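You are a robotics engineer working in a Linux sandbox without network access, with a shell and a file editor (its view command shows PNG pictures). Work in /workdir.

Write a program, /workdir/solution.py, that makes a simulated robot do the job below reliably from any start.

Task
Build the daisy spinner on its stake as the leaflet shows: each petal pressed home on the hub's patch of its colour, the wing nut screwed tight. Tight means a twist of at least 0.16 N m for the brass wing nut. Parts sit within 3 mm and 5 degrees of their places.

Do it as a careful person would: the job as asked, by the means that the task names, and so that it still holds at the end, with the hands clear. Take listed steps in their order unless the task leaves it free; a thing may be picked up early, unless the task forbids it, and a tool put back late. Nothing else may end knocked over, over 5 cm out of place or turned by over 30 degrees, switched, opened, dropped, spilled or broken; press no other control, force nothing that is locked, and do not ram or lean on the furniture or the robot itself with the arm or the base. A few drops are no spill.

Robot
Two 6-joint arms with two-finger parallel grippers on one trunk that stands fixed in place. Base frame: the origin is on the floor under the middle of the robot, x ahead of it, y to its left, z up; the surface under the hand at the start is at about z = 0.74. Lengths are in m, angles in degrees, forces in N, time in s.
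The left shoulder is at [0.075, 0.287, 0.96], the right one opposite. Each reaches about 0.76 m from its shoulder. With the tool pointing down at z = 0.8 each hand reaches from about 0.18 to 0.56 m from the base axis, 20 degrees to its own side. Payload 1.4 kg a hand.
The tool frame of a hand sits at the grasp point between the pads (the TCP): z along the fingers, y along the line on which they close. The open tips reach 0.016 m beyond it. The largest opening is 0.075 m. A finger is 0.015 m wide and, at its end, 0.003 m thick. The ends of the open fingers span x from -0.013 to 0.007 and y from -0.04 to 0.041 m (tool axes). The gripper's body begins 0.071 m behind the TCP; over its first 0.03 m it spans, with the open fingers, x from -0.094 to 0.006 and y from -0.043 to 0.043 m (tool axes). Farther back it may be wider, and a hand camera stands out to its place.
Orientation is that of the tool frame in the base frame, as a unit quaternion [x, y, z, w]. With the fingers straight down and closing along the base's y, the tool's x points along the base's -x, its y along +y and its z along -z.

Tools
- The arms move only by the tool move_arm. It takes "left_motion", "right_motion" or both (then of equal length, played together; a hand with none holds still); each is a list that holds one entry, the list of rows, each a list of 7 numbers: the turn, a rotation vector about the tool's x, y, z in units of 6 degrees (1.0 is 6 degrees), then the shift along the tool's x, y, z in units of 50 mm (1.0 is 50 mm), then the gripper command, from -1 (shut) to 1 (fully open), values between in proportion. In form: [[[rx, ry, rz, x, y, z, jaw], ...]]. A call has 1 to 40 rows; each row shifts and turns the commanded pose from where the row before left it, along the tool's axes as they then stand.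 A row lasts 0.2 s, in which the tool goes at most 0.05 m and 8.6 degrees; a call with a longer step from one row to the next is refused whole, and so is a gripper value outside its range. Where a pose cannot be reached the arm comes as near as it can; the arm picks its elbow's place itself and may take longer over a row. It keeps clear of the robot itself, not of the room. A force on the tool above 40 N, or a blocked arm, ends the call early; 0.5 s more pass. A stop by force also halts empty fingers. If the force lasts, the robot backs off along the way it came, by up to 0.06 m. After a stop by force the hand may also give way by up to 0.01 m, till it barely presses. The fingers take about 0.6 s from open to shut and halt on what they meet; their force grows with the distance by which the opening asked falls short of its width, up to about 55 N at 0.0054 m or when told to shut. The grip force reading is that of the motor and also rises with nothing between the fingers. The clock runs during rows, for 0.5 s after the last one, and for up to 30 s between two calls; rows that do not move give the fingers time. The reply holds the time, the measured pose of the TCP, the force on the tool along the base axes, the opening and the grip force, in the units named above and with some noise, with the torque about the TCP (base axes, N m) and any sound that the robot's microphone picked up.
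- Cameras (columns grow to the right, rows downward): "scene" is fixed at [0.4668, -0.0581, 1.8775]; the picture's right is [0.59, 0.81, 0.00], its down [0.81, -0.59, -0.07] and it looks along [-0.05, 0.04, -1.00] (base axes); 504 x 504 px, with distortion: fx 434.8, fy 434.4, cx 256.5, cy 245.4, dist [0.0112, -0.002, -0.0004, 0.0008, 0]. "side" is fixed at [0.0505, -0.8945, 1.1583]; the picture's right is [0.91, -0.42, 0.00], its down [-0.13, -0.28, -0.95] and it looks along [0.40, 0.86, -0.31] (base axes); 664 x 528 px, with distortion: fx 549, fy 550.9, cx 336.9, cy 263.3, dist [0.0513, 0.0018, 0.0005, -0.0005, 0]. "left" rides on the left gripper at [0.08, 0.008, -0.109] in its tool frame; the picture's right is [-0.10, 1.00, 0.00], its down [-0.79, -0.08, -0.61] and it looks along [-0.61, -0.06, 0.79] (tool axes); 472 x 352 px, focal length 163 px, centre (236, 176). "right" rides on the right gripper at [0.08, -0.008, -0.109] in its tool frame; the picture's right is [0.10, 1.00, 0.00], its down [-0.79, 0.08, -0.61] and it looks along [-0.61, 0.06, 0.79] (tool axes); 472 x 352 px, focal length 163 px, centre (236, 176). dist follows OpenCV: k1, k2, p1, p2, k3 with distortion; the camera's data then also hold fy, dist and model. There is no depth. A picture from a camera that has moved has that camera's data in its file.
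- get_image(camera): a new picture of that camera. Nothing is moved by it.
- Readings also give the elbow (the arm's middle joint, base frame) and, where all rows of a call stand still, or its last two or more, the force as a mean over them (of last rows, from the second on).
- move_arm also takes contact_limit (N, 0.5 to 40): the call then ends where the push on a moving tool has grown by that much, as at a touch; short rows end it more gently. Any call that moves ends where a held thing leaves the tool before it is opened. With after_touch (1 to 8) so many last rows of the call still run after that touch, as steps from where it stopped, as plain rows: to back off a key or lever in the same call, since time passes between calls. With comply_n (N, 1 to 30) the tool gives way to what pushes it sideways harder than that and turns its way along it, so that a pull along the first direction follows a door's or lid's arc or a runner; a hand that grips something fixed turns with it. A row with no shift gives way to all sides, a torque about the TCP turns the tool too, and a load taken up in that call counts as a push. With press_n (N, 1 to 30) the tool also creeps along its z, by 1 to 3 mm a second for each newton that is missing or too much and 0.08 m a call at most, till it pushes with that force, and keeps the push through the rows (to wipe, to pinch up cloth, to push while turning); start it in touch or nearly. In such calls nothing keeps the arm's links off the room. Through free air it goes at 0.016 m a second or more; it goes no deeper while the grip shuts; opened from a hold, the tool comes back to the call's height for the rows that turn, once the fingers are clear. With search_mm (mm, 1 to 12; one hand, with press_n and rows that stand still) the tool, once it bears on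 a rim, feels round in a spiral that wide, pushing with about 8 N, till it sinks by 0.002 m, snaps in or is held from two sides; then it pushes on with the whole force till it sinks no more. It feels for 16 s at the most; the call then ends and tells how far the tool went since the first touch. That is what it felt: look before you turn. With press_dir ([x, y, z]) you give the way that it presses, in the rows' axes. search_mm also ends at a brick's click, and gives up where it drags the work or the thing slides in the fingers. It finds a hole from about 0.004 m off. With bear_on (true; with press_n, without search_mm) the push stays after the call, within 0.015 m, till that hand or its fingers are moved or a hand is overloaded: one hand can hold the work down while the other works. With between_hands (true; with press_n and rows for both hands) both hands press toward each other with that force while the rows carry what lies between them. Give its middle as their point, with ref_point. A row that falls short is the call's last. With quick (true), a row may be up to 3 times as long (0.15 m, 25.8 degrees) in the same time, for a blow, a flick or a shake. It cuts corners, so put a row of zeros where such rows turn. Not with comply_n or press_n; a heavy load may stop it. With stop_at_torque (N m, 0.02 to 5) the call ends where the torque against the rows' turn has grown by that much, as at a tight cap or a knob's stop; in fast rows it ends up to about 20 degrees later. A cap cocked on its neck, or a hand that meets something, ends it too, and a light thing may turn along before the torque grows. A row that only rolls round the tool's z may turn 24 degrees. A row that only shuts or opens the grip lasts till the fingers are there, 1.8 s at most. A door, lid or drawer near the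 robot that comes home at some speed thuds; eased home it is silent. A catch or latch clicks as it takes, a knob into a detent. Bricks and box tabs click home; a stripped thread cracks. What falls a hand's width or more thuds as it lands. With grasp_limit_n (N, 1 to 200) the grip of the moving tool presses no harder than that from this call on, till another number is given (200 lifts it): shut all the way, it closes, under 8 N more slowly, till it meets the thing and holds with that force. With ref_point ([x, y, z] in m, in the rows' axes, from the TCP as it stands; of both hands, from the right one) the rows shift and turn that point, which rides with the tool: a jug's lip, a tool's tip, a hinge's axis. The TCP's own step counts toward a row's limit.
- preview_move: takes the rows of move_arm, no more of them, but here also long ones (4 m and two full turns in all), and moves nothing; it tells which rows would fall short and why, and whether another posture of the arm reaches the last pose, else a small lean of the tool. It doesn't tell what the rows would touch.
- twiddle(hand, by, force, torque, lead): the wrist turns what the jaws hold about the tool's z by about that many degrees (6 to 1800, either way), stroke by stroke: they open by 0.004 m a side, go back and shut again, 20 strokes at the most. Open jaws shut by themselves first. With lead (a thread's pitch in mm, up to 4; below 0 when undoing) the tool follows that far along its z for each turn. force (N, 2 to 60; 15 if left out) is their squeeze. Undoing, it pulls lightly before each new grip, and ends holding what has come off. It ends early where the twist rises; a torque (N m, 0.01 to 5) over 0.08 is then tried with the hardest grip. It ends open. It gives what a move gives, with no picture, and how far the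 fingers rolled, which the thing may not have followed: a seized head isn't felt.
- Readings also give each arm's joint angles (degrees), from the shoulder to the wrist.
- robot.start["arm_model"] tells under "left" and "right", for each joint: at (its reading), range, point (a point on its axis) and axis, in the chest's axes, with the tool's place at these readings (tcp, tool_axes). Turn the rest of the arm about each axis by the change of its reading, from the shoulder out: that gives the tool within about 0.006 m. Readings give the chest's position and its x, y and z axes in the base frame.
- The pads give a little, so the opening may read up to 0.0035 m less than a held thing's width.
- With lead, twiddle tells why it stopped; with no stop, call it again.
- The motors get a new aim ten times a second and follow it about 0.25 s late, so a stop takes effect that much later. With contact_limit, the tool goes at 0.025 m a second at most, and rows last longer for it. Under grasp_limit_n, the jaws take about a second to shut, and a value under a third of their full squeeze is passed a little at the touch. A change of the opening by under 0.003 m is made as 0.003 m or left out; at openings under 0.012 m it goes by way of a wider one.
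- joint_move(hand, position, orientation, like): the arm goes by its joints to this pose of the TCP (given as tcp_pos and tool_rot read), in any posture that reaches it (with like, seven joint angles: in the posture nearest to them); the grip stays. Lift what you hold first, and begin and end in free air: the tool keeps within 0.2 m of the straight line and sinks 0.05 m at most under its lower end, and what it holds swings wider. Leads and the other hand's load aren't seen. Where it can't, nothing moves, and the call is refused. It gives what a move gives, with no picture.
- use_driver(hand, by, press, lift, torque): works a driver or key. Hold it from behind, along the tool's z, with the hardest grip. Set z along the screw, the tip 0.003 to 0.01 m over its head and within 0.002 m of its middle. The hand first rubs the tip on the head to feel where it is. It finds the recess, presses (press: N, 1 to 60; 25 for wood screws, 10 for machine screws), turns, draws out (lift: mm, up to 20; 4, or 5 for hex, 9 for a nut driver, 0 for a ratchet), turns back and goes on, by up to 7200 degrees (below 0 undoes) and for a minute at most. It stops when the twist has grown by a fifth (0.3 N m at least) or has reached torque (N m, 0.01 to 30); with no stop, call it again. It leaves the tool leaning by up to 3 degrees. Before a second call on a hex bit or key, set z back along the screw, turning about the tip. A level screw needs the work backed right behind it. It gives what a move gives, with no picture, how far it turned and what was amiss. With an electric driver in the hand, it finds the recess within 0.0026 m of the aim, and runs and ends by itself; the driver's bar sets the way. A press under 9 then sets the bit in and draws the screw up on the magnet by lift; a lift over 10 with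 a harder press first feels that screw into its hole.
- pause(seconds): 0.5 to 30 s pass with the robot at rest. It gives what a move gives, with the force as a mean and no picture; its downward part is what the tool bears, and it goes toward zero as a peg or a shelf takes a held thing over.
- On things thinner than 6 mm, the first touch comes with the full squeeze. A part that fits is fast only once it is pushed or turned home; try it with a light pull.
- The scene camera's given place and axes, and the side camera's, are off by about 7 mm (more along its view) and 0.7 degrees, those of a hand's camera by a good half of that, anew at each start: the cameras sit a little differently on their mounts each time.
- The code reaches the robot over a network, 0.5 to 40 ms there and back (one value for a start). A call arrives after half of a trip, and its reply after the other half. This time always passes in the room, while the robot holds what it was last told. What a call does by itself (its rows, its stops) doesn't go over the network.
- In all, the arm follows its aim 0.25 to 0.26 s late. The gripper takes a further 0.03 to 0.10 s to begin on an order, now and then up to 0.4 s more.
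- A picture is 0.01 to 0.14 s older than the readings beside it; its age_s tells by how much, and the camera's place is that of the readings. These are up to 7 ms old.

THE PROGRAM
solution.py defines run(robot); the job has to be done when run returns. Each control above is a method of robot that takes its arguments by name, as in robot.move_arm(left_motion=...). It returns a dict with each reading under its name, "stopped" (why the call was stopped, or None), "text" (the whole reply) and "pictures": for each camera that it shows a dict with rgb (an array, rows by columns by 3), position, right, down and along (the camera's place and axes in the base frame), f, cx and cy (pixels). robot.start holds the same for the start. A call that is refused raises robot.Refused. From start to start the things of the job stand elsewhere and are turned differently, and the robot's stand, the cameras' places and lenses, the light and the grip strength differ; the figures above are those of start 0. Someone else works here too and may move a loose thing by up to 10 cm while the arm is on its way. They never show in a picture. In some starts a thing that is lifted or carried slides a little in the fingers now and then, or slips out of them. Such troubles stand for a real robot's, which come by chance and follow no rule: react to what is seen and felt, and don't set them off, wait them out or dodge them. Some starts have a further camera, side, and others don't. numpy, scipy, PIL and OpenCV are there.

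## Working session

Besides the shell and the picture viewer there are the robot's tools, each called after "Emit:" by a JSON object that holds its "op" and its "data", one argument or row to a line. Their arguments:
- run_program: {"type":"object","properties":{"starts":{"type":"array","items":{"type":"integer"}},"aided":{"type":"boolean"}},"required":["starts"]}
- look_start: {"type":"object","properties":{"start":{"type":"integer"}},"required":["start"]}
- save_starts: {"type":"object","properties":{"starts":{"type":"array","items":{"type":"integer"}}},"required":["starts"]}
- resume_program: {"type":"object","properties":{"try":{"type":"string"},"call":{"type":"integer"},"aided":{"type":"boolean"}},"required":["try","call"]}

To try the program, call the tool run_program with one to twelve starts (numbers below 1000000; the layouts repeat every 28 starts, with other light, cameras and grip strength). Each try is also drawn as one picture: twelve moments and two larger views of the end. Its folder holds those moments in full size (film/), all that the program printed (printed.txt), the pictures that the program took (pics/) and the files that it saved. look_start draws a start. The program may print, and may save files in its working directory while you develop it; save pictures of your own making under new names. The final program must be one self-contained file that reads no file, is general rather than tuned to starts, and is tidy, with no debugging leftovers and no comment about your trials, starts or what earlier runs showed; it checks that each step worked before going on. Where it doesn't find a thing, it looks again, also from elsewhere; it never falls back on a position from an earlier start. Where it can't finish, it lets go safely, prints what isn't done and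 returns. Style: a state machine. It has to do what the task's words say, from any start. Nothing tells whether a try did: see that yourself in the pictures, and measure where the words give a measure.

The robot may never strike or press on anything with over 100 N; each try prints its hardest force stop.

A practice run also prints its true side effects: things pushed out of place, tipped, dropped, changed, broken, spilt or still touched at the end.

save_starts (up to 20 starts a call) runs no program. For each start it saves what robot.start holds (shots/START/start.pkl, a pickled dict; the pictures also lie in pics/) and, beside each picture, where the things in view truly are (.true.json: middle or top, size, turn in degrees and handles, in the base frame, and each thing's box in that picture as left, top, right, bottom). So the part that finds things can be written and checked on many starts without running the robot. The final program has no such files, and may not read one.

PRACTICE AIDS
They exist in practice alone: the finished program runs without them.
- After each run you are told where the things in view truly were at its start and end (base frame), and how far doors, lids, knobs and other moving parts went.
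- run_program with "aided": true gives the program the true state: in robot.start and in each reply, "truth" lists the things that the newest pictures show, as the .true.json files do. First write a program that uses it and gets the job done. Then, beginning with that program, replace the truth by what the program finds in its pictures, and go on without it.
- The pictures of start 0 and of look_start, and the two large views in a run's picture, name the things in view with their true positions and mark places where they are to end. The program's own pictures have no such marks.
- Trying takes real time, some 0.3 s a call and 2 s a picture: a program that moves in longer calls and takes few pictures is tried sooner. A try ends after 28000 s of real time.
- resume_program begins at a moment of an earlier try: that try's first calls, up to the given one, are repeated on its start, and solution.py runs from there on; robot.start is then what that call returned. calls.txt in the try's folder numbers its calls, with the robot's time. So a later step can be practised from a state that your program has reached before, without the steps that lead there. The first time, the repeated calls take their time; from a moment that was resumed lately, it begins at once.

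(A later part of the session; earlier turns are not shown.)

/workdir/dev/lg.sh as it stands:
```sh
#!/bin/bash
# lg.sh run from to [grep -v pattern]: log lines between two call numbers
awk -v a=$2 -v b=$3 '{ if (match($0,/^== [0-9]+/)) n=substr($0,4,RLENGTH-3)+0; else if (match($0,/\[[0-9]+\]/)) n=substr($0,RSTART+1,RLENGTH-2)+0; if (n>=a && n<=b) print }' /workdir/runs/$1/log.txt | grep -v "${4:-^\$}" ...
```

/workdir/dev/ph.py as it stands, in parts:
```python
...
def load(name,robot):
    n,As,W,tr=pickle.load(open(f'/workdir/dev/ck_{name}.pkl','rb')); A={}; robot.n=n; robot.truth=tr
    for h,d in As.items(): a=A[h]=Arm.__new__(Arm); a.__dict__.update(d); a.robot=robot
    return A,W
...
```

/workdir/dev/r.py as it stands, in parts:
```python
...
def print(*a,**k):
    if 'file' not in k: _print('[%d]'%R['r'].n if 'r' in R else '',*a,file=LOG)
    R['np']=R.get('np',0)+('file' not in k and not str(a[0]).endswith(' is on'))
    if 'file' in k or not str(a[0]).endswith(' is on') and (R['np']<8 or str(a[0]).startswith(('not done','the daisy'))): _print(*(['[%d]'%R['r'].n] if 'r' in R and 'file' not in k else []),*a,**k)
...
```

```bash
cd /workdir; W=200 dev/lg.sh 050_start26 0 125; grep -n "centre" runs/050_start26/log.txt | sed -n '14,20p' | cut -c1-200; cat src/h_scene.py
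```

```text
== 0 t0 cpu0 wake None None
 [1] find_mount -> 0.9459 
 [3] find_mount -> 0.9423 
== 4 t4 cpu0 find_stake None None
 [5] update hub -> 0.7263 [-122.3 0. 0. 335.7 336.8 740. ]
 [5] update red -> 0.8806 [131. 0. -13. 473.2 -162.2 741.6] rib -0.3
 [5] update orange -> 0.8293 [-41.4 0. -13. 568. -55.3 741.6] rib -0.3
 [5] update yellow -> 0.8607 [81.3 5.4 -8. 301. -109.9 756.9] rib -0.3
 [5] update green -> 0.8601 [98.9 3.2 -6.7 469.2 211.6 753.7] rib -0.3
 [5] update blue -> 0.8704 [26.6 10.9 -24.7 564.4 -286.3 755.7] rib -0.3
 [5] update purple -> 0.8516 [13.7 3.2 -1.4 570.7 317.9 754.4] rib -0.3
 [5] update first rack -> 0.8815 [108.9 0. 0. 545.7 223.5 740. ]
 [5] update second rack -> 0.8778 [-92.5 0. 0. 482.9 -225.6 740. ]
 [5] update centre -> 0.9429 [-1.8 0. 0. 634.3 -16.9 740. ]
 [5] update nut -> 0.8605 [51. -0. 90. 337.9 -204.9 748.4]
== 5 t4 cpu4 calibrate None None
== 49 t76 cpu6 choose None right
== 49 t76 cpu6 study orange aside right
 [55] update orange -> 0.5736 [-41.9 0. -13. 570.2 -54.5 741.6] rib -1.6
 [55] update red -> 0.7508 [130.1 8.1 -21.4 472.4 -163.5 749.2] rib -1.1
 [55] update blue -> 0.5197 [25. 10.6 -25.1 558.6 -281.2 755. ] rib -0.3
 [55] update centre -> 0.8393 [-5.5 0. 0. 638.6 -13.8 740. ]
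== 55 t83 cpu9 decide orange aside right
 [55] best_take [-41.9 0. -13. 570.2 -54.5 741.6] True -> (10.83,right,G(p24 [2. 0. 6.] o28),[-41.9 0. 11. 571.8 -52.8 741.5]) 
== 55 t83 cpu11 take orange aside right
 [58] sight orange [-41.9 0. -13. 570.2 -54.5 741.6] -> [-40.9 2.6 -12. 569.5 -58.1 742.3] 
 [60] sight orange [-40.9 2.6 -12. 569.5 -58.1 742.3] -> [-41. 1.2 -13. 571.6 -59.6 738.8] 
 [61] down miss [1.2 1.1 5.3] F[-1. 0. 5.]
 [62] sight orange [-41. 1.2 -13. 571.6 -59.6 738.8] -> [-41. 1.5 -13.3 569.3 -58.2 740.9] 
 [63] down miss [3.4 -0.1 4.3] F[2. -1. 1.]
 [64] sight orange [-41. 1.5 -13.3 569.3 -58.2 740.9] -> [-40.8 1.2 -13.8 570. -58.7 741. ] 
 [65] down miss [2.4 0. 3.2] F[-1. -1. 4.]
 [66] sight orange [-40.8 1.2 -13.8 570. -58.7 741. ] -> [-41. 1.2 -13.6 570.4 -59. 740.7] 
 [67] grip 0 200 -> None w13.6
 [69] check_hold -> 0.496 chg [0.7 -7.6 0.3 1.1 0.2 -0.3] plan [0.7 -7.6 0.3 -0.2 0.2 -1.4] w13.6
== 69 t101 cpu11 carry orange aside right
 [69] best_put right G(p16 [3. -0. 7.] o28) True -> ([120. 0. -13. 331.5 94.6 741.6],[120. 0. -13. 331.5 94.6 741.6]) 
 [72] check_hold -> 0.7503 chg [0.7 -0.5 -0.4 0.2 0.1 -0.2] plan [1.5 -8. -0.1 0. 0.4 -1.6] w13.6
 [72] bare ((.,[119.7 -0.4 -12.5 331.3 94.5 793.2])) -> True 
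 [74] down miss [0. 1.5 3.5] F[-2. 0. 4.]
 [75] grip 0.0218 -> None w21.4
== 76 t115 cpu13 choose orange aside right
== 76 t115 cpu13 study centre aside right
 [82] update centre -> 0.8599 [-1.8 0. 0. 671.5 69.7 740. ]
== 82 t126 cpu14 choose centre aside right
== 82 t126 cpu14 study centre aside right
 [88] update centre -> 0.8664 [0.2 0. 0. 669.5 66.1 740. ]
== 88 t134 cpu14 decide centre aside right
 [88] best_take [0.2 0. 0. 669.5 66.1 740. ] True -> (13.78,left,G(p40 [0. -0. 6.] o70),[0.2 0. 0. 669.5 66.1 740. ]) 
== 88 t134 cpu16 take centre aside right
 [93] sight centre [0.2 0. 0. 669.5 66.1 740. ] -> [0.2 -0.7 -0.6 674.4 63.6 742. ] 
 [95] sight centre [0.2 -0.7 -0.6 674.4 63.6 742. ] -> [0.3 -0.9 -0.7 674.7 63.4 741.8] 
 [96] down miss [-1.7 0.3 -0.7] F[1. -0. 0.]
 [97] sight centre [0.3 -0.9 -0.7 674.7 63.4 741.8] -> [-0.3 -3.2 -1.4 683.5 59.2 741. ] 
[97] take: the left arm cannot reach along that line
== 97 t152 cpu16 recover centre aside left
== 98 t153 cpu16 calibrate centre aside left
== 98 t153 cpu16 choose centre aside left
== 98 t153 cpu16 study centre aside left
 [104] update centre -> 0.5387 [4.3 -13.5 -19.5 636.3 -452.3 739.9]
== 104 t158 cpu16 choose centre aside left
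== 104 t158 cpu17 study hub left
 [110] update hub -> 0.7474 [-122.1 0. 0. 333.8 340.9 740. ]
 [110] update green -> 0.7346 [100.8 1. -10.8 471.5 215.1 748.1] rib -0.3
== 110 t167 cpu18 decide hub left
 [110] best_take [-122.1 0. 0. 333.8 340.9 740. ] False -> (2.761,left,G(p-34 [-0. -0. 17.] o31),[-122.1 0. 0. 333.8 340.9 740. ]) 
== 110 t167 cpu18 take hub left
 [113] sight hub [-122.1 0. 0. 333.8 340.9 740. ] -> [-122.3 -0. -0.7 334.8 342.6 740.1] 
 [115] sight hub [-122.3 -0. -0.7 334.8 342.6 740.1] -> [-122.3 0.3 -0.7 335.4 343.5 739.2] 
 [116] down miss [-1.4 -0.2 -0.4] F[0. -1. 1.]
 [117] sight hub [-122.3 0.3 -0.7 335.4 343.5 739.2] -> [-122.3 0.1 -0.6 335.7 343.2 739.1] 
 [118] grip 0 30 -> None w21.4
 [120] check_hold -> 0.6593 chg [0.1 0.2 5.6 0. -0.1 -0.1] plan [0.1 0.2 5.6 0.1 -0.1 0.1] w21.4
== 120 t180 cpu18 carry hub left
 [120] best_put left G(p-36 [-1. -0. 17.] o31) False -> ([164.6 0. 0. 523.4 39.8 776. ],None) 
== 120 t180 cpu18 build_on_axle hub left
 [123] check_hold -> 0.5987 chg [-0.2 -0.1 0.4 -0.1 -0.2 -0. ] plan [-0.2 0.1 5.9 -0. -0.3 0.1] w21.4
57:== 98 t153 cpu16 calibrate centre aside left
58:== 98 t153 cpu16 choose centre aside left
59:== 98 t153 cpu16 study centre aside left
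60:   [104] update centre -> 0.5387 [   4.3  -13.5  -19.5  636.3 -452.3  739.9]
61:== 104 t158 cpu16 choose centre aside left
496:== 674 t795 cpu56 study centre left
497:   [682] update centre -> 0.4948 [   1.1    0.     0.   865.7 -548.7  740. ]
# --------------------------------------------------------- what lies where

RACKS = ('first rack', 'second rack')
STAND = 'stake in its cradle'
LOOSE = ('hub', *PATCHES, *RACKS, 'centre', 'nut')
GRID_STEP = 0.005
GRID = np.stack(np.meshgrid(np.arange(0.12, 0.82, GRID_STEP), np.arange(-0.62, 0.62, GRID_STEP), TABLE + 0.012,
                            indexing='ij'), 3)[:, :, 0]
# The point of each thing around which its colours are densest, the width of that spot (mm), and those colours.
SPOTS = {STAND: ((-90, 0, 15), 30, ('green', 'pine')), 'hub': ((0, 0, 12), 22, ('white',)),
         'centre': ((0, 0, 12), 14, ('brown',)), 'nut': ((0, 0, 11), 8, ('brass',)),
         **dict.fromkeys(RACKS, ((0, 0, 7), 35, ('wood',))), **{colour: ((72, 0, 7), 14, (colour,)) for colour in PATCHES}}
SEEN, WELL_SEEN, SLIGHT = 0.4, 0.62, 0.3


def flat(x, y, yaw):
    return pose(rot(Z * yaw), (x, y, 0))


def spot_of(name, T):
    return apply(T, np.array(SPOTS[name][0]) * MM)


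def postures(name, spot):
    """The ways in which a thing may lie with its coloured spot over a point of the table."""
    if name == 'nut':
        lies = [(90, range(0, 360, 15)), (0, range(0, 180, 15))]
    elif name in PATCHES:
        lies = [(roll, range(0, 360, 12)) for roll in (-13, -60, 30)]
    elif name in RACKS:
        lies = [(0, np.sign(spot[1]) * np.arange(9, 172, 9))]
    else:
        lies = [(0, {'centre': [0], 'hub': range(0, 360, 15), STAND: range(-88, 89, 4)}[name])]
    poses = []
    for roll, yaws in lies:
        T = set_down(name, turn(X, roll * DEG))
        poses += [flat(*spot[:2], yaw * DEG) @ shift(*-spot_of(name, T)[:2]) @ T for yaw in yaws]
    return poses


def distinct(guesses, count):
    """The best of some scored poses, leaving out those that are close to a better one."""
    kept = []
    for _, T in sorted(guesses, key=lambda guess: -guess[0]):
        if len(kept) < count and all(gap(T, other)[0] > 0.02 or gap(T, other)[1] > 35 * DEG for other in kept):
            kept.append(T)
    return kept


def rib_shown(name, T, picture, fronts):
    """How surely a picture shows the rib of a petal's underside (up to 1) or else its smooth upper face (down to -1)."""
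    x, y = np.mgrid[48:89, -15:16]
    blade, zone = T @ BLADE, (abs(x - 68) <= 14) & (abs(y) <= 11)
    points = apply(blade, np.stack([x, y, 0 * x], 2) * MM)
    pixels = picture.project(points.reshape(-1, 3)).reshape(*x.shape, 2)
    sight = picture.pose[:3, 3] - points[zone].mean(0)
    facing = unit(sight) @ blade[:3, 2] * np.sign(blade[2, 2])
    if facing < 0.4 or not picture.shows(points[zone] + 0.003 * Z, fronts).all() or sample(picture.share(name), pixels)[zone].mean() < 0.7:
        return 0.0
    brightness = ndimage.gaussian_filter(np.log(sample(picture.rgb, pixels).sum(2) + 30), 2, mode='nearest')[zone]
    shading = np.column_stack([(x[zone] - 68) ** i * y[zone] ** j for i in range(3) for j in range(3 - i)])
    roughness = np.std(brightness - shading @ np.linalg.lstsq(shading, brightness, rcond=None)[0])
    detail = picture.f * math.sqrt(facing) / np.linalg.norm(sight)
    return float(ramp(detail, 600, 300) * np.clip(np.log2(roughness / 0.023 + 1e-9), -1, 1))


class Scene:
    """Where the things are. The frame is the base's, as far as the cradle's first sighting tells."""

    def __init__(self):
        self.places, self.off_table = {'robot': np.eye(4)}, np.ones(CELLS, bool)
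        # For each petal, how much speaks for its lying upside down since it was last put down.
        self.ribs = dict.fromkeys(PATCHES, -SLIGHT)

    def without(self, *names):
        return {name: T for name, T in self.places.items() if name not in names}

    def shapes(self, *without):
        return [(SHAPES[name], T) for name, T in self.without(*without).items()]

    def near(self, name, point, within):
        """The other things that come this near to a point."""
        return [other for other, T in self.without(name, 'robot').items()
                if np.linalg.norm(apply(T, SHAPES[other].middle) - point) < within + SHAPES[other].radius]

    def fronts(self, name, T):
        """The things that could hide a part of a thing."""
        others = self.near(name, apply(T, SHAPES[name].middle), SHAPES[name].radius + 0.03)
        others = [other for other in others if other not in RACKS and (name != STAND or other not in ('stake', 'cradle'))]
        return [(SHAPES[other], self.places[other]) for other in ['robot', *others]]

    def masks(self, name):
        """The things that could hide a thing or pass for it, short of those that it may lie on."""
        kinds = {'robot', 'leaflet', 'hub'} | (set() if name == STAND else {'stake'})
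        if name in ('centre', 'nut'):
            kinds |= {*PATCHES, *RACKS, 'centre'} | ({'cradle'} if name == 'nut' else set())
        elif name in RACKS:
            kinds |= {*PATCHES, *RACKS}
        return [(SHAPES[other], T) for other, T in self.without(name).items() if other in kinds]

    def colour_spots(self, name, pictures, count):
        """The places on the table where some pictures show most of a thing's colours."""
        _, width, paints = SPOTS[name]
        width *= MM / GRID_STEP
        sums, seen = [0] * len(paints), 0
        for picture in pictures:
            covered = cv2.dilate(silhouette(picture, picture.outlines(self.masks(name)), (0, 0), picture.size), np.ones((3, 3)))
            pixels = picture.project(GRID.reshape(-1, 3)).reshape(*GRID.shape[:2], 2)
            inside = ((pixels > 0) & (pixels < picture.size - 1)).all(2)
            weight = inside * (sample(covered, pixels, cv2.INTER_NEAREST) == 0) * picture.detail(GRID) ** 2
            sums = [total + weight * sample(picture.share(paint), pixels) for total, paint in zip(sums, paints)]
            seen = seen + weight
        density = np.prod([cv2.GaussianBlur(total / (seen + 1e-9), (0, 0), width) for total in sums], axis=0)
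        peaks = np.flatnonzero((density == ndimage.maximum_filter(density, 2 * int(1.5 * width) + 1))
                               & (density > 0.02 ** len(paints)))
        return GRID.reshape(-1, 3)[peaks[np.argsort(-density.flat[peaks])][:count]]

    def witnesses(self, points, pictures, count):
        """The pictures that show some points best."""
        merits = [picture.shows(points, self.shapes(*LOOSE, 'stake', 'cradle')).mean() ** 2 * picture.detail(points).mean()
                  for picture in pictures]
        return [pictures[k] for k in np.argsort(merits)[::-1][:count] if merits[k] > 0]

    def raised(self, name, T, eye):
        """A pose moved toward the eye till the thing no longer dips into a rack."""
        relief = Relief({other: self.places[other] for other in RACKS if other in self.places and name not in RACKS})
        sight = eye - apply(T, SHAPES[name].middle)
        return shift(*sight / sight[2] * max(0.0, np.quantile(relief.dips(apply(T, cloud_of(name))), 0.85))) @ T

    def likeness(self, name, T, pictures):
        """How well some pictures bear out a pose, and the largest part of the outline that one of them could show."""
        scores, parts = np.array([likeness(SHAPES[name], T, picture, self.fronts(name, T)) for picture in pictures]).T
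        return float(scores @ parts / (parts.sum() + 0.05)), float(parts.max())

    def on_table(self, name, T):
        """Whether a thing that was measured at T rests on the table alone."""
        rest, middle = at_rest(name, T), SHAPES[name].middle
        racks = Relief({rack: self.places[rack] for rack in RACKS if rack in self.places})
        return (apply(T, middle)[2] - apply(rest, middle)[2] < 0.009 and gap(T, rest)[1] < 14 * DEG
                and np.mean(racks.dips(apply(rest, cloud_of(name))) > 0.002) < 0.05)

    def refine(self, name, T, picture):
        """Fits a thing to a picture, taking it to lie on the table where it seems to."""
        shape, fronts, reaches = SHAPES[name], self.fronts(name, T), COARSE[1:] + FINE
        about, close = shift(*shape.middle), picture.detail(apply(T, shape.middle)) > 450
        if name not in (*RACKS, STAND):
            T = fit(shape, T, [picture], leeway(12, 12, 12, 8 if close else 1, about @ pose(T[:3, :3].T)), reaches, fronts)[0]
            rest, reaches = at_rest(name, T), FINE
            if not self.on_table(name, T):
                return T
            T = shift(z=(apply(T, shape.middle) - apply(rest, shape.middle))[2]) @ rest
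        tilt, height = {STAND: (0.05, 0.2), **dict.fromkeys(RACKS, (0.3, 1.5))}.get(name, (3, 1))
        return fit(shape, T, [picture], leeway(tilt, 10, 20, height, about @ pose(T[:3, :3].T)), reaches, fronts)[0]

    def find(self, name, pictures, spots):
        """The best score and pose of a thing whose coloured spot is near one of some points."""
        guesses = []
        for spot in spots:
            for picture in self.witnesses(ring(SHAPES[name].radius / 2, 0, 6) + spot, pictures, 1):
                found = search(SHAPES[name], postures(name, spot), picture, max(0.025, 2 * MM * SPOTS[name][1]), self.masks(name))
                guesses += [(score + (rank == 0), self.raised(name, T, picture.pose[:3, 3])) for rank, (score, T) in enumerate(found[:6])]
        return max((self.weigh(name, T, pictures) for T in distinct(guesses, 3 + len(spots))), key=lambda option: option[0], default=(0.0, None))

    def weigh(self, name, guess, pictures):
        """The score of a guess and its pose, once it is fitted to each of the pictures that show it best."""
        T, total, scores, parts = guess, 1e-9, [0.0], [0.05]
        for picture in self.witnesses(apply(guess, SHAPES[name].hull[::5]), pictures, 3):
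            fitted = self.refine(name, T, picture)
            score, part = likeness(SHAPES[name], fitted, picture, self.fronts(name, fitted))
            scores.append(score)
            parts.append(part)
            total += part * score ** 4
            T = between(T, fitted, part * score ** 4 / total)
        score = np.average(scores, weights=parts) * min(1, max(parts) / 0.4)
        if name != STAND and 'stake' in self.places:
            score *= 1 - np.mean(SHAPES['stake'].distance(apply(inv(self.places['stake']) @ T, cloud_of(name))) < 0.004)
        return float(score), T

    def in_view(self, name, pictures):
        """Whether a thing's last place is well in view."""
        T = self.places[name]
        points = apply(T, SHAPES[name].hull[::5])
        return any(picture.shows(points, self.fronts(name, T)).mean() > 0.6 and picture.detail(points).mean() > 300
                   for picture in pictures)

    def face_up(self, name, T, pictures):
        """A petal's pose, turned over if the views of it so far show its other face on top."""
        self.ribs[name] = np.clip(self.ribs[name] + sum(rib_shown(name, T, picture, self.fronts(name, T)) for picture in pictures), -2, 2)
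        if overturned(name, T) == (self.ribs[name] > 0):
            return T
        return self.weigh(name, T @ about(BLADE[:3, 3], rot(X * math.pi)), pictures)[1]

    def update(self, name, pictures, thorough=False):
        """Finds a thing in some pictures, at its last place or else anywhere; forgets it if it has gone."""
        options = [(0.0, None)]
        if name in self.places:
            T = self.places[name]
            for picture in self.witnesses(apply(T, SHAPES[name].hull[::5]), pictures, 1):
                options += [self.weigh(name, moved, pictures)
                            for _, moved in search(SHAPES[name], [T], picture, 0.02, self.masks(name))]
            if thorough or options[-1][0] < WELL_SEEN:
                options.append(self.find(name, pictures, [spot_of(name, T)]))
        if max(score for score, _ in options) < WELL_SEEN:
            options.append(self.find(name, pictures, self.colour_spots(name, pictures, 3)))
        score, T = max(options, key=lambda option: option[0])
        if score >= SEEN:
            T = self.face_up(name, T, pictures) if name in PATCHES else T
            self.places[name] = at_rest(name, T) if name in RACKS or self.on_table(name, T) else T
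        else:
            self.places.pop(name, None)
        return score

    def find_stand(self, pictures):
        """Finds the stake in its cradle and the leaflet behind it."""
        score, T = self.find(STAND, pictures, self.colour_spots(STAND, pictures, 3))
        if score >= SEEN:
            self.places['stake'] = self.places['cradle'] = T
            shape, T = SHAPES['leaflet'], T @ shift(0.17)
            for radius in (0.2, 0.05):
                guesses = [T @ turn(Z, yaw * DEG) for yaw in range(-9, 10, 3)]
                T = (search(shape, guesses, pictures[0], radius, self.masks('leaflet')) or [(0, T)])[0][1]
            self.places['leaflet'] = fit(shape, T, pictures, leeway(0.05, 5, 30, 0.2), COARSE)[0]
        return score

    def find_table(self, picture):
        """Notes the cells of the map that show the bare table top or a known thing on it."""
        known = silhouette(picture, picture.outlines(self.shapes('robot', 'leaflet')), (0, 0), picture.size)
        bare = cv2.morphologyEx((picture.share('table') > 0.5).astype(np.uint8), cv2.MORPH_OPEN, np.ones((5, 5)))
        top = cv2.morphologyEx(bare | cv2.dilate(known, np.ones((5, 5))), cv2.MORPH_CLOSE, np.ones((7, 7)))
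        pieces = ndimage.label(top)[0]
        top = np.pad(pieces == np.bincount(pieces[pieces > 0]).argmax(), 1).astype(np.uint8)
        pixels = picture.project(np.column_stack([CELL_PLACES.reshape(-1, 2), np.full(CELLS.prod(), TABLE)]))
        self.off_table &= sample(cv2.erode(top, np.ones((7, 7))), pixels.reshape(*CELLS, 2) + 1, cv2.INTER_NEAREST) == 0

    def survey(self, names, pictures):
        """Finds those things anew that are missing or should be in view."""
        for name in names:
            if name not in self.places or self.in_view(name, pictures):
                self.update(name, pictures)

    def bare(self, points, picture, fronts):
        """Whether nothing unknown lies on these points of the table; else notes that something does."""
        points = points[picture.shows(points, self.shapes() + fronts)]
        covered = points[sample(picture.share('vivid'), picture.project(points)[None])[0] > 0.5] if len(points) else []
        if len(covered) > 10:
            self.places['something'] = shift(*covered.mean(0))
        return len(covered) <= 10
```

```bash
cd /workdir; cat src/k_hands.py src/i_body.py
```

```text
# ------------------------------------------------------ handling the parts

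# How far a held part may be from where it is expected: turns about the tool's axes (degrees), then shifts (mm).
HOLDS = {'petal': (2, 4, 2, 2, 0.7, 2), 'hub': (2, 3, 3, 1.5, 0.7, 2), 'centre': (2, 3, 3, 1.5, 0.7, 1.5),
         'nut': (2, 4, 4, 1.5, 0.7, 1.2)}
# Places around an aim that are tried in turn, in mm along and across the hand.
TRIES = np.array([(0, 0), (1, 0), (-1, 0), (0, 1), (0, -1), (1.4, 1.4), (-1.4, -1.4), (1.4, -1.4), (-1.4, 1.4),
                  (2.6, 0), (-2.6, 0), (0, 2.6), (0, -2.6)])


def nudged(tool, before, after):
    """A tool's pose that is moved along with a part, but not tilted."""
    change, tips = after @ inv(before), apply(tool, TIP * Z)
    return shift(*apply(change, tips)) @ turn(Z, rotvec(change[:3, :3])[2]) @ shift(*-tips) @ tool


def beside(tool, along, across):
    """A tool's pose shifted level, by some mm along and across the hand."""
    side = unit(tool[:3, 1] * (1, 1, 0))
    return shift(*(along * np.cross(Z, side) + across * side) * MM) @ tool


class Hands(Body):
    """What the working hand does with loose parts."""

    def __init__(self, robot, scene):
        super().__init__(robot, scene)
        self.grip, self.square = None, False

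    def sight(self, name, T, pictures):
        """Where a part lies that the hand is coming down on."""
        shape, fronts, planned = SHAPES[name], self.scene.fronts(name, T), self.scene.places[name]
        reaches = (4, *FINE)
        if len(pictures) == 1:
            T, reaches = (search(shape, [T], pictures[0], 0.015, fronts) or [(0, T)])[0][1], COARSE[2:] + FINE
        known = leeway(4, 5, 8, 3 if name == 'nut' else 6, shift(*shape.middle) @ pose(planned[:3, :3].T))
        T = fit(shape, T, pictures, known, reaches, fronts, shift(z=0.001) @ planned)[0]
        if self.scene.likeness(name, T, pictures)[0] < SEEN or gap(T, planned)[0] > 0.02:
            raise Setback(f'the {name} is not where it was')
        return T

    def approach(self, name, tool, opening):
        """Brings the hand just over a planned pose on a part. Returns where the part is seen, and the pictures."""
        arm, planned = self.arm, self.scene.places[name]
        arm.opening = opening
        self.go(shift(z=HOVER) @ tool)
        pictures = [arm.look()]
        T = self.sight(name, planned, pictures)
        arm.move(shift(z=0.02) @ nudged(tool, planned, T), 0.06)
        pictures.append(arm.look())
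        return self.sight(name, T, pictures), pictures

    def take(self, name, grip, stance):
        arm, planned, tool = self.arm, self.scene.places[name], stance @ grip.pose
        T, pictures = self.approach(name, tool, grip.opening)
        low = grip.on_table or (name == 'nut' and planned[2, 2] < 0.7)
        deeper = 0.004 * low + 0.4 * grip.opening * abs(tool[2, 1])
        for _ in range(3):
            aim = nudged(tool, planned, T)
            arm.move(shift(z=-deeper) @ aim, 0.025, free=False)
            pictures = [pictures[-1], arm.look()]
            T = self.sight(name, T, pictures)
            short = np.linalg.norm(apply(arm.pose, TIP * Z) - apply(aim, TIP * Z))
            if gap(nudged(tool, planned, T), aim)[0] < 0.002 and short < 0.004:
                break
        if short > 0.005:
            raise Setback(f'the fingers did not get down beside the {name}')
        lay = inv(arm.pose) @ T
        off = (apply(lay @ grip.pose, TIP * Z) - TIP * Z) * (1, 0, 1)
        arm.grip(0, grip.force)
        if not 0.6 * grip.width < arm.width < grip.opening - 0.003:
            arm.grip(grip.opening)
            raise Setback(f'the fingers missed the {name}')
        self.part, self.grip, self.held = name, grip, shift(*off) @ inv(grip.pose)
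        del self.scene.places[name]
        self.rise()
        guesses = [] if self.fits() else [between(self.held, lay, part) for part in (0.5, 1)]
        if guesses and name in PATCHES:
            guesses += [self.held @ about(BAR, rot(X * roll * DEG)) for roll in (-38, 38, -90, 90)]
        self.check_hold(arm.look(), guesses)

    def holding(self):
        return self.part is not None and self.arm.width > 1 * MM

    def fits(self):
        """Whether the fingers stand as far apart as they should in this grip."""
        return abs(self.arm.width - self.grip.width) < (1.2 if self.part in PATCHES else 3) * MM

    def held_at(self):
        return self.arm.pose @ self.held

    def carried(self):
        """The held part as something that hides other things."""
        return [(SHAPES[self.part], self.held_at())]

    def check_hold(self, picture, guesses=()):
        """Measures how the part sits in the fingers, and notes whether that is well enough to build it in."""
        if not self.holding():
            raise Setback(f'the {self.part} has slipped out of the fingers')
        shape, tool = SHAPES[self.part], self.arm.pose
        spread = np.array(HOLDS[kind_of(self.part)]) * np.repeat([DEG, MM], 3)

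        def option(held, sliding, reaches):
            twisting = 1 if self.fits() else sliding
            known = firmness_in(inv(held) @ shift(z=TIP), spread * (twisting, sliding, twisting, sliding, 1, sliding))
            T = fit(shape, tool @ held, [picture], known, reaches)[0]
            return likeness(shape, T, picture)[0] - 0.01 * sliding, inv(tool) @ T

        options = [option(self.held, 1, (4, *FINE))]
        if options[0][0] < WELL_SEEN or guesses:
            slid = [about(TIP * Z, rot(Y * pitch * DEG)) @ self.held for pitch in (0, -15, 15, -35, 35)]
            options += [option(held, 4, COARSE + FINE) for held in (*guesses, *slid)]
        score, held = max(options, key=lambda option: option[0])
        if score > 0.3:
            self.held = held
        self.square = score > 0.3 and self.fits()
        return score

    def check_square(self, picture):
        self.check_hold(picture)
        if not self.square:
            raise Setback(f'the {self.part} does not sit right in the fingers')

    def let_go(self, place):
        """Opens the fingers just enough, and takes them up and away from the part."""
        self.scene.places[self.part], self.part = place, None
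        self.arm.grip(max(self.grip.release, self.arm.width + 0.006))
        self.rise()

    def set_down(self, drop, rest):
        """Sets the held part down, unless it has slid or something has come to lie at that place."""
        arm, held = self.arm, self.held
        self.go(shift(z=HOVER) @ drop @ inv(held))
        picture = arm.look()
        self.check_hold(picture)
        if gap(held, self.held)[1] > 8 * DEG:
            return False
        tool = drop @ inv(self.held)
        fingers = apply(tool, hand_clouds(round(self.grip.release / MM))[0])
        points = np.vstack([apply(rest, cloud_of(self.part)), fingers[fingers[:, 2] < TABLE + 0.025]])
        points = np.unique(np.round(points[:, :2] / 0.004), axis=0) * 0.004
        if not self.scene.bare(np.column_stack([points, np.full(len(points), TABLE + 0.002)]), picture, self.carried()):
            return False
        arm.move(shift(z=0.012) @ tool, 0.06)
        arm.move(shift(z=-0.003) @ tool, 0.02, free=False)
        self.let_go(rest)
        return True

    def lay_down(self):
        """Lowers what is still held onto whatever lies under it, and lets go."""
        if self.holding():
            arm = self.arm
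            arm.move(shift(z=self.relief().dips(apply(arm.pose, self.load())).max()) @ arm.pose, 0.03, free=False)
            self.let_go(self.held_at())

    def push(self, name, tools, by):
        """Sets the shut fingertips down behind a part and pushes it over the table."""
        arm, planned = self.arm, self.scene.places[name]
        T = self.approach(name, tools[0], 0.0)[0]
        tips = apply(tools[0], TIP * Z)
        tools = shift(*apply(T @ inv(planned), tips) - tips) @ np.array([*tools, between(*tools[-2:], 1.5), tools[-1]])
        arm.move(shift(z=-0.001) @ tools[0], 0.025, free=False)
        if arm.pose[2, 3] > tools[0][2, 3] + 0.005:
            raise Setback(f'the fingertips did not get down behind the {name}')
        self.scene.places[name] = at_rest(name, by @ planned)
        arm.follow([q for start, end in zip(tools, tools[1:]) for q in arm.line(end, 0.03, start)], free=False)
        self.rise()
# ------------------------------------------------- both arms in the room

# The hand's yaw, pitch and roll (degrees), and the camera's distance, for the views from which an arm learns its errors.
LESSONS = ((0, 10, 0, 0.28), (70, 0, 0, 0.24), (-70, 0, 0, 0.24), (0, 30, 0, 0.22),
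           (90, -10, -25, 0.23), (-90, -10, 25, 0.23), (30, 20, 0, 0.21))


def gaze(R, point, distance):
    """The tool's pose with these axes at which its camera has a clear view of a point."""
    return pose(R, point - R @ (EYE + distance * SIGHT))


def parking_place(arm):
    k = SIDES[arm.side]
    return pose(tool_pose(k * 60 * DEG, 0)[:3, :3], (0.2, k * 0.55, 0.97))


class Body:
    """The two arms, of which one works while the other is parked, and the part that the working one holds."""

    def __init__(self, robot, scene):
        self.robot, self.scene = robot, scene
        self.arms = [Arm(robot, side) for side in SIDES]
        self.arm = None
        self.part, self.held = None, None

    def relief(self, *without):
        return Relief(self.scene.without(self.part, *without))

    def load(self):
        return None if self.part is None else apply(self.held, cloud_of(self.part))

    def rise(self, height=HOVER):
        """Lifts the hand straight up as far as it reaches, or else draws it up and back."""
        arm = self.arm
        for part in (1, 0.7, 0.4):
            goal = shift(z=part * height) @ arm.pose
            if arm.reaches(goal, -1):
                return arm.move(goal, 0.06)
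        arm.follow(arm.arc(raised(arm.side, arm.joints, 0.6 * height, 0.002)), free=False)

    def get_clear(self):
        """Lifts the hand till there is room all round it and its load."""
        for _ in range(3):
            if self.relief().lack(self.arm.pose[None], (self.arm.width,), (PASSING,), self.load())[0, 0] > 0:
                self.rise(0.035)

    def swing(self, goal):
        """Takes the working arm to a posture by a way that touches nothing."""
        arm = self.arm
        if arm.room(goal) < -1 * DEG:
            raise Setback(f'the {arm.side} arm cannot take that posture')
        for _ in range(2):
            for way in ways(arm, self.relief(), goal, self.load())[:4]:
                if arm.allowed([forward(arm.side, q) for q in way]):
                    arm.follow(way)
                    return arm.jump(arm.command) if arm.adrift else None
            self.get_clear()
            arm.grip(arm.opening)
        raise Setback(f'there is no free way for the {arm.side} arm')

    def go(self, T):
        self.swing(self.arm.solve(T))

    def park(self):
        if self.arm is not None:
            self.swing(inverse(self.arm.side, parking_place(self.arm)))
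        self.arm = None

    def use(self, arm):
        """Makes an arm the working one."""
        if self.arm is not arm:
            self.park()
        self.arm = arm

    def overview(self):
        """The fixed camera's picture."""
        data = self.robot.get_image(camera='scene')['pictures']['scene']
        return Picture(data, camera_pose(data))

    def views(self, points, distances, count, without=()):
        """Pictures of some points on the table, from directions well apart."""
        arm, middle = self.arm, points.mean(0)
        options = [(gaze(leaning(arm, middle, lean, yaw), middle, distance), 20 * distance)
                   for distance in distances for lean in (-15, 0, 15, 30, 45, 58) for yaw in range(-90, 91, 30)]
        poses, costs = (np.array(column) for column in zip(*options))
        free = arm.reaches(poses, 6) & (self.relief().lack(poses, (arm.width, arm.opening), (PASSING,))[:, 0] < 0)
        poses, costs = poses[free], costs[free]
        eyes = (poses @ arm.mount)[:, :3, 3]
        for shape, T in self.scene.shapes('robot', *without):
            if np.linalg.norm(apply(T, shape.middle) - middle) < shape.radius + 0.1:
                costs += [5 * shape.hides(eye, apply(inv(T), points)).mean() for eye in apply(inv(T), eyes)]
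        sights = unit(eyes - middle)
        costs += 2 * (1 - sights[:, 2])
        pictures = []
        for _ in range(count + 4):
            if len(pictures) == count or not np.isfinite(costs).any():
                break
            k = (costs + 0.25 * abs(arm.solve(poses) - arm.joints).max(1)).argmin()
            costs[k] = np.inf
            try:
                self.go(poses[k])
            except Setback:
                continue
            pictures.append(arm.look())
            costs += 4 * np.maximum(0, 1 - np.arccos(np.clip(sights @ sights[k], -1, 1)) / (45 * DEG))
        return pictures

    def calibrate(self):
        """Learns the working arm's errors from views of the cradle, and returns these views."""
        arm, cradle = self.arm, self.scene.places['cradle']
        point, pictures = apply(cradle, (-0.04, 0, 0.02)), []
        for *angles, distance in LESSONS:
            for lean in (0, 10, 20, 30):
                try:
                    self.go(gaze(leaning(arm, point, lean, *angles), point, distance))
                    break
                except Setback:
                    continue
            picture = arm.look()
            pictures.append(picture)
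            options = []
            for _, T in search(SHAPES[STAND], [cradle @ turn(Z, yaw * DEG) for yaw in (-8, -4, 0, 4, 8)], picture,
                               0.06 if len(arm.sightings) < 3 else 0.02)[:2]:
                T = fit(SHAPES[STAND], T, [picture], leeway(4, 4, 15, 15), COARSE)[0]
                T, firmness = fit(SHAPES['cradle'], T, [picture], leeway(4, 4, 15, 15), FINE, [(SHAPES['stake'], T)])
                options.append((likeness(SHAPES['cradle'], T, picture, [(SHAPES['stake'], T)])[0], T, firmness))
            score, T, firmness = max(options, key=lambda option: option[0], default=(0, None, None))
            if score > 0.5:
                arm.learn(picture, T, firmness, cradle)
        if len(arm.sightings) < 4:
            raise Setback(f'the {arm.side} camera did not see the cradle well enough')
        arm.table_colour = np.median([picture.table_colour for picture in pictures], axis=0)
        for picture in pictures:
            picture.pose = arm.true_pose(picture.joints, picture.slack) @ arm.mount
        return pictures
```

View /workdir/shots/26/pics/000_scene.png

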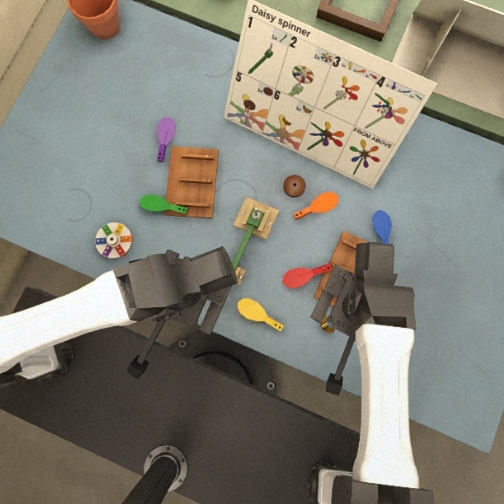

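```bash
cd /workdir; ls shots/26/pics; cat src/f_arm.py
```

```text
000_left.json
000_left.png
000_left.true.json
000_right.json
000_right.png
000_right.true.json
000_scene.json
000_scene.png
000_scene.true.json
000_side.json
000_side.png
000_side.true.json
# ---------------------------------------------------------------- the arms

STIFFNESS = np.array([80.0, 80, 80, 10, 10, 10])
STICKING = np.radians([0.22, 0.75, 0.45, 0.35, 0.35, 0.35])
WIDEST = 0.075
MOUNTS = {'left': untwist(np.array([-0.4965, -0.5473, 1.6016, 0.08, 0.0079, -0.1092])),
          'right': untwist(np.array([-0.5335, -0.4837, 1.4155, 0.08, -0.0079, -0.1088]))}
# joint offsets, shift of the arm's foot, play in the turret
USUAL_ERROR = np.r_[np.zeros(9), 0.12 * DEG]
ERROR_SPREAD = np.r_[np.radians([1.0, 0.7, 0.7, 3, 3, 3]), 0.015, 0.015, 0.012, 0.08 * DEG]


class Setback(Exception):
    """A step did not go as planned."""


class Arm:
    """One arm. Poses are true ones: the readings' errors are learnt from the hand's camera."""

    def __init__(self, robot, side):
        self.robot, self.side = robot, side
        self.error, self.mount, self.sightings = USUAL_ERROR.copy(), MOUNTS[side], []
        self.table_colour, self.stretch = None, 0.0
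        self.slack, self.bias, self.lead = 0.0, np.zeros(6), np.zeros(6)
        self.joints, self.snaps = None, 0
        self.take(robot.start)
        self.command, self.adrift, self.opening = self.read_pose, False, WIDEST

    def take(self, reply):
        side = self.side
        self.reply = reply
        self.snaps += 'snap' in str(reply.get('heard', ''))
        self.read_pose = pose(Rotation.from_quat(reply[side + '_tool_rot']).as_matrix(), reply[side + '_tcp_pos'])
        self.width = reply[side + '_gripper_width']
        self.force = np.array(reply.get(side + '_mean force', reply[side + '_wrist_force']))
        self.moment = np.array(reply[side + '_moment'])
        angles, k = np.radians(reply[side + '_joint angles']), SIDES[side]
        q = np.array([-k * angles[0], angles[1], angles[3] - 90 * DEG, angles[4],
                      k * (angles[5] - 90 * DEG), -k * angles[6]])
        weights = np.r_[[1.0] * 3, [4.0] * 3]
        miss = twist(inv(forward(side, q)) @ self.read_pose) * weights
        J = jacobian(side, q) * weights[:, None]
        q += np.linalg.solve(J.T @ J + np.eye(6), J.T @ miss)
        if self.joints is not None:
            self.slack = float(np.clip(self.slack + (q[0] - self.joints[0]) / max(self.error[9], 0.03 * DEG), -1, 1))
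        self.joints = q

    def true_pose(self, q, slack, error=None):
        error = self.error if error is None else error
        q = q + error[:6]
        q[0] -= slack * error[9]
        return shift(*error[6:9]) @ forward(self.side, q)

    @property
    def pose(self):
        return self.true_pose(self.joints, self.slack)

    def solve(self, T):
        """The joint readings at which the tool truly is at T."""
        return inverse(self.side, shift(*-self.error[6:9]) @ T) - self.error[:6]

    def room(self, q):
        """How far the joints are from their nearest limit. The elbow must stay bent, as it reads and as it truly is."""
        spare = (LONGEST_SPAN - span_of(q) - self.stretch * np.cos(q[..., 0])) * DEG / (1.5 * MM)
        return np.nan_to_num(np.minimum(np.minimum(q - LOW, HIGH - q).min(-1), spare), nan=-1.0)

    def distance(self, points):
        """How far points are from the turret's axis."""
        return np.linalg.norm(points[..., :2] - TURRET[:2] * (1, SIDES[self.side]), axis=-1)

    def reaches(self, T, spare=0.0):
        return self.room(self.solve(T)) > spare * DEG

    # seeing

    def look(self):
        data = self.robot.get_image(camera=self.side)['pictures'][self.side]
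        blockers = [(hand_shape_seen(self.width), inv(self.mount))]
        picture = Picture(data, self.pose @ self.mount, blockers, self.table_colour)
        picture.joints, picture.slack = self.joints, self.slack
        return picture

    def find_mount(self):
        """Finds where the camera sits on the hand, from the outline of the fingers."""
        picture = self.look()
        picture.blockers = []
        shape, expected = fingers_shape(self.width), self.pose @ self.mount @ inv(MOUNTS[self.side])
        T, _ = fit(shape, expected, [picture], leeway(0.3, 0.3, 4, 4), COARSE + FINE)
        self.mount = inv(T) @ picture.pose
        return likeness(shape, T, picture)[0]

    def learn(self, picture, seen, firmness, truly):
        """Corrects the readings' errors by a thing that was seen at one pose and is known to be at another."""
        doubt = np.linalg.inv(firmness) + np.linalg.inv(leeway(0.15, 0.12, 0.4, 0.4))
        weights = np.linalg.inv(np.linalg.cholesky(doubt))
        self.sightings.append((picture.joints, picture.slack, self.mount @ inv(picture.pose) @ seen, inv(truly), weights))

        def misses(error):
            return np.array([w @ twist(back @ self.true_pose(q, slack, error) @ held)
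                             for q, slack, held, back, w in self.sightings])

        for _ in range(3):
            now = misses(self.error)
            J = np.stack([(misses(self.error + 1e-3 * step) - now) / 1e-3 for step in np.diag(ERROR_SPREAD)], 2)
            trust = 1 / np.sqrt(1 + np.sum(now ** 2, 1) / 24) if len(now) > 3 else np.ones(len(now))
            J, now = (J * trust[:, None, None]).reshape(-1, 10), (now * trust[:, None]).ravel()
            off = (self.error - USUAL_ERROR) / ERROR_SPREAD
            self.error = self.error - ERROR_SPREAD * np.linalg.solve(J.T @ J + np.eye(10), J.T @ now + off)
        self.stretch = max(0.0, (forward(self.side, HOME) - forward(self.side, HOME + self.error[:6]))[0, 3])

    # moving

    def rows(self, commands):
        rows, at = [], self.command
        for T in commands:
            distance, angle = gap(at, T)
            count = max(1, math.ceil(max(distance / 0.048, angle / (8.3 * DEG))))
            for step in [between(at, T, (i + 1) / count) for i in range(count)]:
                move = twist(inv(at) @ step)
                rows.append([float(v) for v in np.r_[move[:3] / (6 * DEG), move[3:] / 0.05, 2 * self.opening / WIDEST - 1]])
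                at = step
        return rows

    def play(self, commands, **options):
        """Sends commanded poses, one to a row."""
        rows = self.rows(commands)
        self.command = commands[-1]
        for first in range(0, len(rows), 40):
            reply = self.robot.move_arm(**{self.side + '_motion': [rows[first:first + 40]]}, **options)
            self.take(reply)
            if reply['stopped']:
                self.command, self.lead = self.read_pose, np.zeros(6)
                raise Setback(f"the {self.side} arm was {reply['stopped']}")
            if 'out of reach' in reply['text']:
                # The robot's own aim has fallen short as well, and is only roughly known till the next jump.
                self.command, self.adrift = forward(self.side, self.joints + self.lead + self.bias), True
                raise Setback(f'the {self.side} arm fell short')

    def jump(self, command):
        """Lets the robot find its own way to a commanded pose, through free air."""
        self.take(self.robot.joint_move(hand=self.side, position=command[:3, 3].tolist(),
                                        orientation=Rotation.from_matrix(command[:3, :3]).as_quat().tolist()))
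        self.command, self.adrift = command, False

    def commands(self, way, force=None, torque=None):
        """The commands that take the soft, sticking joints along a way while the tool pushes."""
        commands, at = [], self.joints.copy()
        at[0] -= self.slack * self.error[9]
        for q in way:
            going = abs(q - at) > 0.03 * DEG
            self.lead = np.where(going, np.sign(q - at) * (STICKING + np.eye(6)[0] * self.error[9]), self.lead)
            at = np.where(going, q, at)
            aim = q + self.lead + self.bias
            if force is not None:
                R = self.true_pose(q, 0)[:3, :3]
                wrench = np.r_[R.T @ (np.zeros(3) if torque is None else torque), R.T @ force]
                aim = aim + jacobian(self.side, q + self.error[:6]).T @ wrench / STIFFNESS
            commands.append(forward(self.side, np.clip(aim, LOW - 2.5 * DEG, HIGH + 2.5 * DEG)))
        return commands

    def follow(self, way, free=True, **options):
        """Goes along a list of joint readings; in free air it learns how the joints hang."""
        self.play(self.commands(list(way) + [way[-1]]), **options)
        if free:
            wanted = way[-1] + np.eye(6)[0] * self.slack * self.error[9]
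            self.bias = np.clip(self.bias + 0.4 * np.clip(wanted - self.joints, -0.6 * DEG, 0.6 * DEG), -2 * DEG, 2 * DEG)

    def line(self, T, pace, start=None):
        """The joint readings along a straight line, at this pace in m/s."""
        start = self.pose if start is None else start
        distance, angle = gap(start, T)
        count = max(1, math.ceil(max(distance, 0.2 * angle) / (0.2 * pace)))
        way = [self.solve(between(start, T, (i + 1) / count)) for i in range(count)]
        if self.room(np.array(way)).min() < min(-1.5 * DEG, self.room(self.joints) - 0.5 * DEG):
            raise Setback(f'the {self.side} arm cannot reach along that line')
        return way

    def move(self, T, pace=0.1, free=True):
        self.follow(self.line(T, pace), free)

    def settle(self, T, within=0.6 * MM):
        """Goes to a pose in free air, and tries again while the joints stick short of it."""
        for _ in range(4):
            self.move(T, 0.04)
            if np.linalg.norm((apply(self.pose, TIP * Z) - apply(T, TIP * Z)) * (1, 1, 0.4)) < within:
                break

    def push(self, poses, force):
        """Pushes with a force while it goes through some poses, one to a row, unless that is beyond the arm."""
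        commands = self.commands([self.solve(T) for T in poses], force)
        if self.allowed(commands):
            self.play(commands)

    def arc(self, goal, start=None):
        """The joint readings of an even swing of all joints."""
        start = self.joints if start is None else start
        count = max(1, math.ceil(abs(goal - start) @ (0.45, 0.4, 0.3, 0.2, 0.2, 0.15) / 0.055),
                    math.ceil(abs(goal - start).max() / (7 * DEG)))
        return [start + (goal - start) * (i + 1) / count for i in range(count)]

    def allowed(self, commands):
        """Whether the robot will follow some commands, as far as its joints and its own body are concerned."""
        return 'fall short' not in self.robot.preview_move(**{self.side + '_motion': [self.rows(commands)[:40]]})['text']

    def grip(self, opening, force=None):
        """Moves the fingers. A part that shifts between them may halt them once."""
        self.opening = float(np.clip(opening, 0, WIDEST))
        options = {} if force is None else {'grasp_limit_n': force}
        try:
            self.play([self.command], **options)
        except Setback:
            self.play([self.command], **options)


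def hand_shape_seen(opening):
    """What the hand's camera sees of the hand."""
    shape = Shape()
    for side in (-1, 1):
        shape.loft(*finger_sections(side, opening))
    return shape.box(-95, 8, -46, 46, -101, -61).drum(36, -200, -101, 8, (-44, 0)).done()
```

```bash
cd /workdir; cat dev/t_sim.py; cat src/b_kin.py; python3 - <<'P'
import json
for s in (4,14,9):
    for t in json.load(open(f'shots/{s}/pics/000_scene.true.json')):
        if 'orange' in t['name'] or 'stake' in t['name'] or 'leaf' in t['name']: print(s,t['name'],t.get('centre'),t.get('yaw'))
P
```

```text
"""the planning alone, with perfect hands"""
exec(open('/workdir/dev/d.py').read()); head('t_plan4')
class FR: Refused=KeyError
def sim(k,w=0):
    job=Job.__new__(Job); job.robot=FR; job.scene=sc=Scene(); job.spinner=sp=Spinner(sc); sc.places.update(world2(k)); sc.off_table=fence(sc.places)
    job.hands=h=Builder.__new__(Builder); h.arms=arms(w); h.scene=sc; h.spinner=sp; h.arm=None; h.part=None
    job.part,job.aside,job.over,job.plan=None,False,False,None; job.failed,job.waiting,job.moved_aside=[],[],[]; job.setbacks=job.handlings=0; job.tight=True; out=[]
    h.use=lambda a:setattr(h,'arm',a)
    def take(n,g,S): out.append(n[:3]+'-'+h.arm.side[0]+('!' if g.cost>3.9 or g.opening==0.042 else '')); h.part,h.grip,h.held,h.square=n,g,inv(g.pose),True; h.arm.width=g.width; del sc.places[n]
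    def sd(d,r): out[-1]+='v' if abs(d[2,0])<0.6 else 'T%.0f'%(math.asin(-d[2,0])/DEG); sc.places[h.part]=r; h.part=None; return True
    def push(n,t,by): out.append('PUSH'+n); sc.places[n]=at_rest(n,by@sc.places[n])
    h.take,h.set_down,h.push=take,sd,push
    rng=np.random.default_rng(k); slipped=set()
    def build():
        if FLIP and job.part in PATCHES and job.part not in slipped:
            n=job.part; slipped.add(n); rel=Relief(sc.without(n),sc.off_table); h.part=None
            while True:
                T=flat(rng.uniform(.22,.6),rng.uniform(-.4,.4),rng.uniform(0,6.3))@rests_for(n,True)[0][0]
                if rel.depths((shift(z=0.002)@T)[None],cloud_of(n),((4,0),))[0,0]<0: break
            sc.places[n]=T; out.append('SLIP'); job.failed=[]; return job.choose
        n=job.part; sp.built.append(n); job.failed=[]; job.handlings=0; h.part=None; sc.places[n]=pose(job.plan,sp.axle(LEVELS[n]) if n!='hub' else apply(sc.places['stake'],0.036*Z)) if n=='hub' else sc.places['hub']@mounting(n); return job.choose
    def th(): sp.put_hub(sp.hub_for(sp.due)); return job.choose
    job.build_petal=job.build_on_axle=build; job.turn_hub=th; job.study=job.decide
    st=job.choose
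    try:
        while st and len(out)<70: st=st()
    except Setback as e: out.append('FAIL '+str(e))
    return out
FLIP=os.environ.get('FLIP')
for k in map(int,sys.argv[1:]):
    t0=time.time(); o=sim(k); print(k,'%.0fs'%(time.time()-t0),len(o),' '.join(o),flush=True)
# -------------------------------------------------------------- kinematics
# Joints here: turret, shoulder, elbow, wrist pitch, wrist swing, roll; all
# zero with the upper arm upright and the forearm and tool pointing ahead.

SIDES = {'left': 1, 'right': -1}
TURRET = np.array([0.06, 0.3, 0.96])
SHOULDER_OUT, UPPER_ARM, FOREARM, WRIST = 0.02, 0.264, (0.245, 0.06), 0.074
WRIST_TO_TCP, WRIST_MOTOR = np.array([0.044, 0.0, 0.1663]), 0.08
TOOL_AT_ZERO = np.array([[0.0, 0, 1], [0, 1, 0], [-1, 0, 0]])
LOW = np.radians([-145, -85, -66, -85, -80, -115])
HIGH = np.radians([145, 115, 82, 85, 80, 115])
HOME, LONGEST_SPAN = np.radians([0, 10, 0, 80, 0, 0]), 0.512


def links(side, q):
    """Each joint's place and axis, and the tool's pose."""
    R = rot(Z * q[0])
    places = [TURRET * (1, SIDES[side], 1)]
    axes = [Z, R[:, 1], R[:, 1], R[:, 1]]
    places.append(places[-1] + R[:, 0] * SHOULDER_OUT)
    for angle, link in zip(q[1:4], ((0, 0, UPPER_ARM), (FOREARM[0], 0, FOREARM[1]), (WRIST, 0, 0))):
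        R = R @ rot(Y * angle)
        places.append(places[-1] + R @ link)
    axes.append(R[:, 2])
    R = R @ rot(Z * q[4])
    axes.append(R[:, 0])
    places.append(places[-1])
    R = R @ rot(X * q[5]) @ TOOL_AT_ZERO
    return np.array(places), np.array(axes), pose(R, places[-1] + R @ WRIST_TO_TCP)


def forward(side, q):
    return links(side, q)[2]


def inverse(side, T):
    """The joints for one or many tool poses; not numbers where a pose is beyond the arm's length."""
    w = T[..., :3, 3] - T[..., :3, :3] @ WRIST_TO_TCP - TURRET * (1, SIDES[side], 1)
    turret = np.arctan2(w[..., 1], w[..., 0])
    M = T[..., :3, :3] @ TOOL_AT_ZERO.T
    c, s = np.cos(turret)[..., None], np.sin(turret)[..., None]
    ahead, aside = c * M[..., 0, :] + s * M[..., 1, :], c * M[..., 1, :] - s * M[..., 0, :]
    swing = np.arcsin(np.clip(aside[..., 0], -1, 1))
    pitch = np.arctan2(-M[..., 2, 0], ahead[..., 0])
    roll = np.arctan2(-aside[..., 2], aside[..., 1])
    out = np.hypot(w[..., 0], w[..., 1]) - SHOULDER_OUT - WRIST * np.cos(pitch)
    up = w[..., 2] + WRIST * np.sin(pitch)
    fore = math.hypot(*FOREARM)
    c = (out * out + up * up - UPPER_ARM ** 2 - fore ** 2) / (2 * UPPER_ARM * fore)
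    bend = np.arccos(np.where(abs(c) <= 1, c, np.nan))
    shoulder = np.arctan2(out, up) - np.arctan2(fore * np.sin(bend), UPPER_ARM + fore * c)
    elbow = bend - math.atan2(*FOREARM)
    return np.stack([turret, shoulder, elbow, wrap(pitch - shoulder - elbow), swing, roll], -1)


def span_of(q):
    """The distance from the shoulder to the wrist."""
    fore = math.hypot(*FOREARM)
    return np.sqrt(UPPER_ARM ** 2 + fore ** 2 + 2 * UPPER_ARM * fore * np.cos(q[..., 2] + math.atan2(*FOREARM)))


def jacobian(side, q):
    """Turn and shift of the tool, in its own axes, for a turn of each joint."""
    places, axes, T = links(side, q)
    R = T[:3, :3]
    return np.vstack([(axes @ R).T, (np.cross(axes, T[:3, 3] - places) @ R).T])

Traceback (most recent call last):
  File "<stdin>", line 4, in <module>
TypeError: string indices must be integers, not 'str'
```

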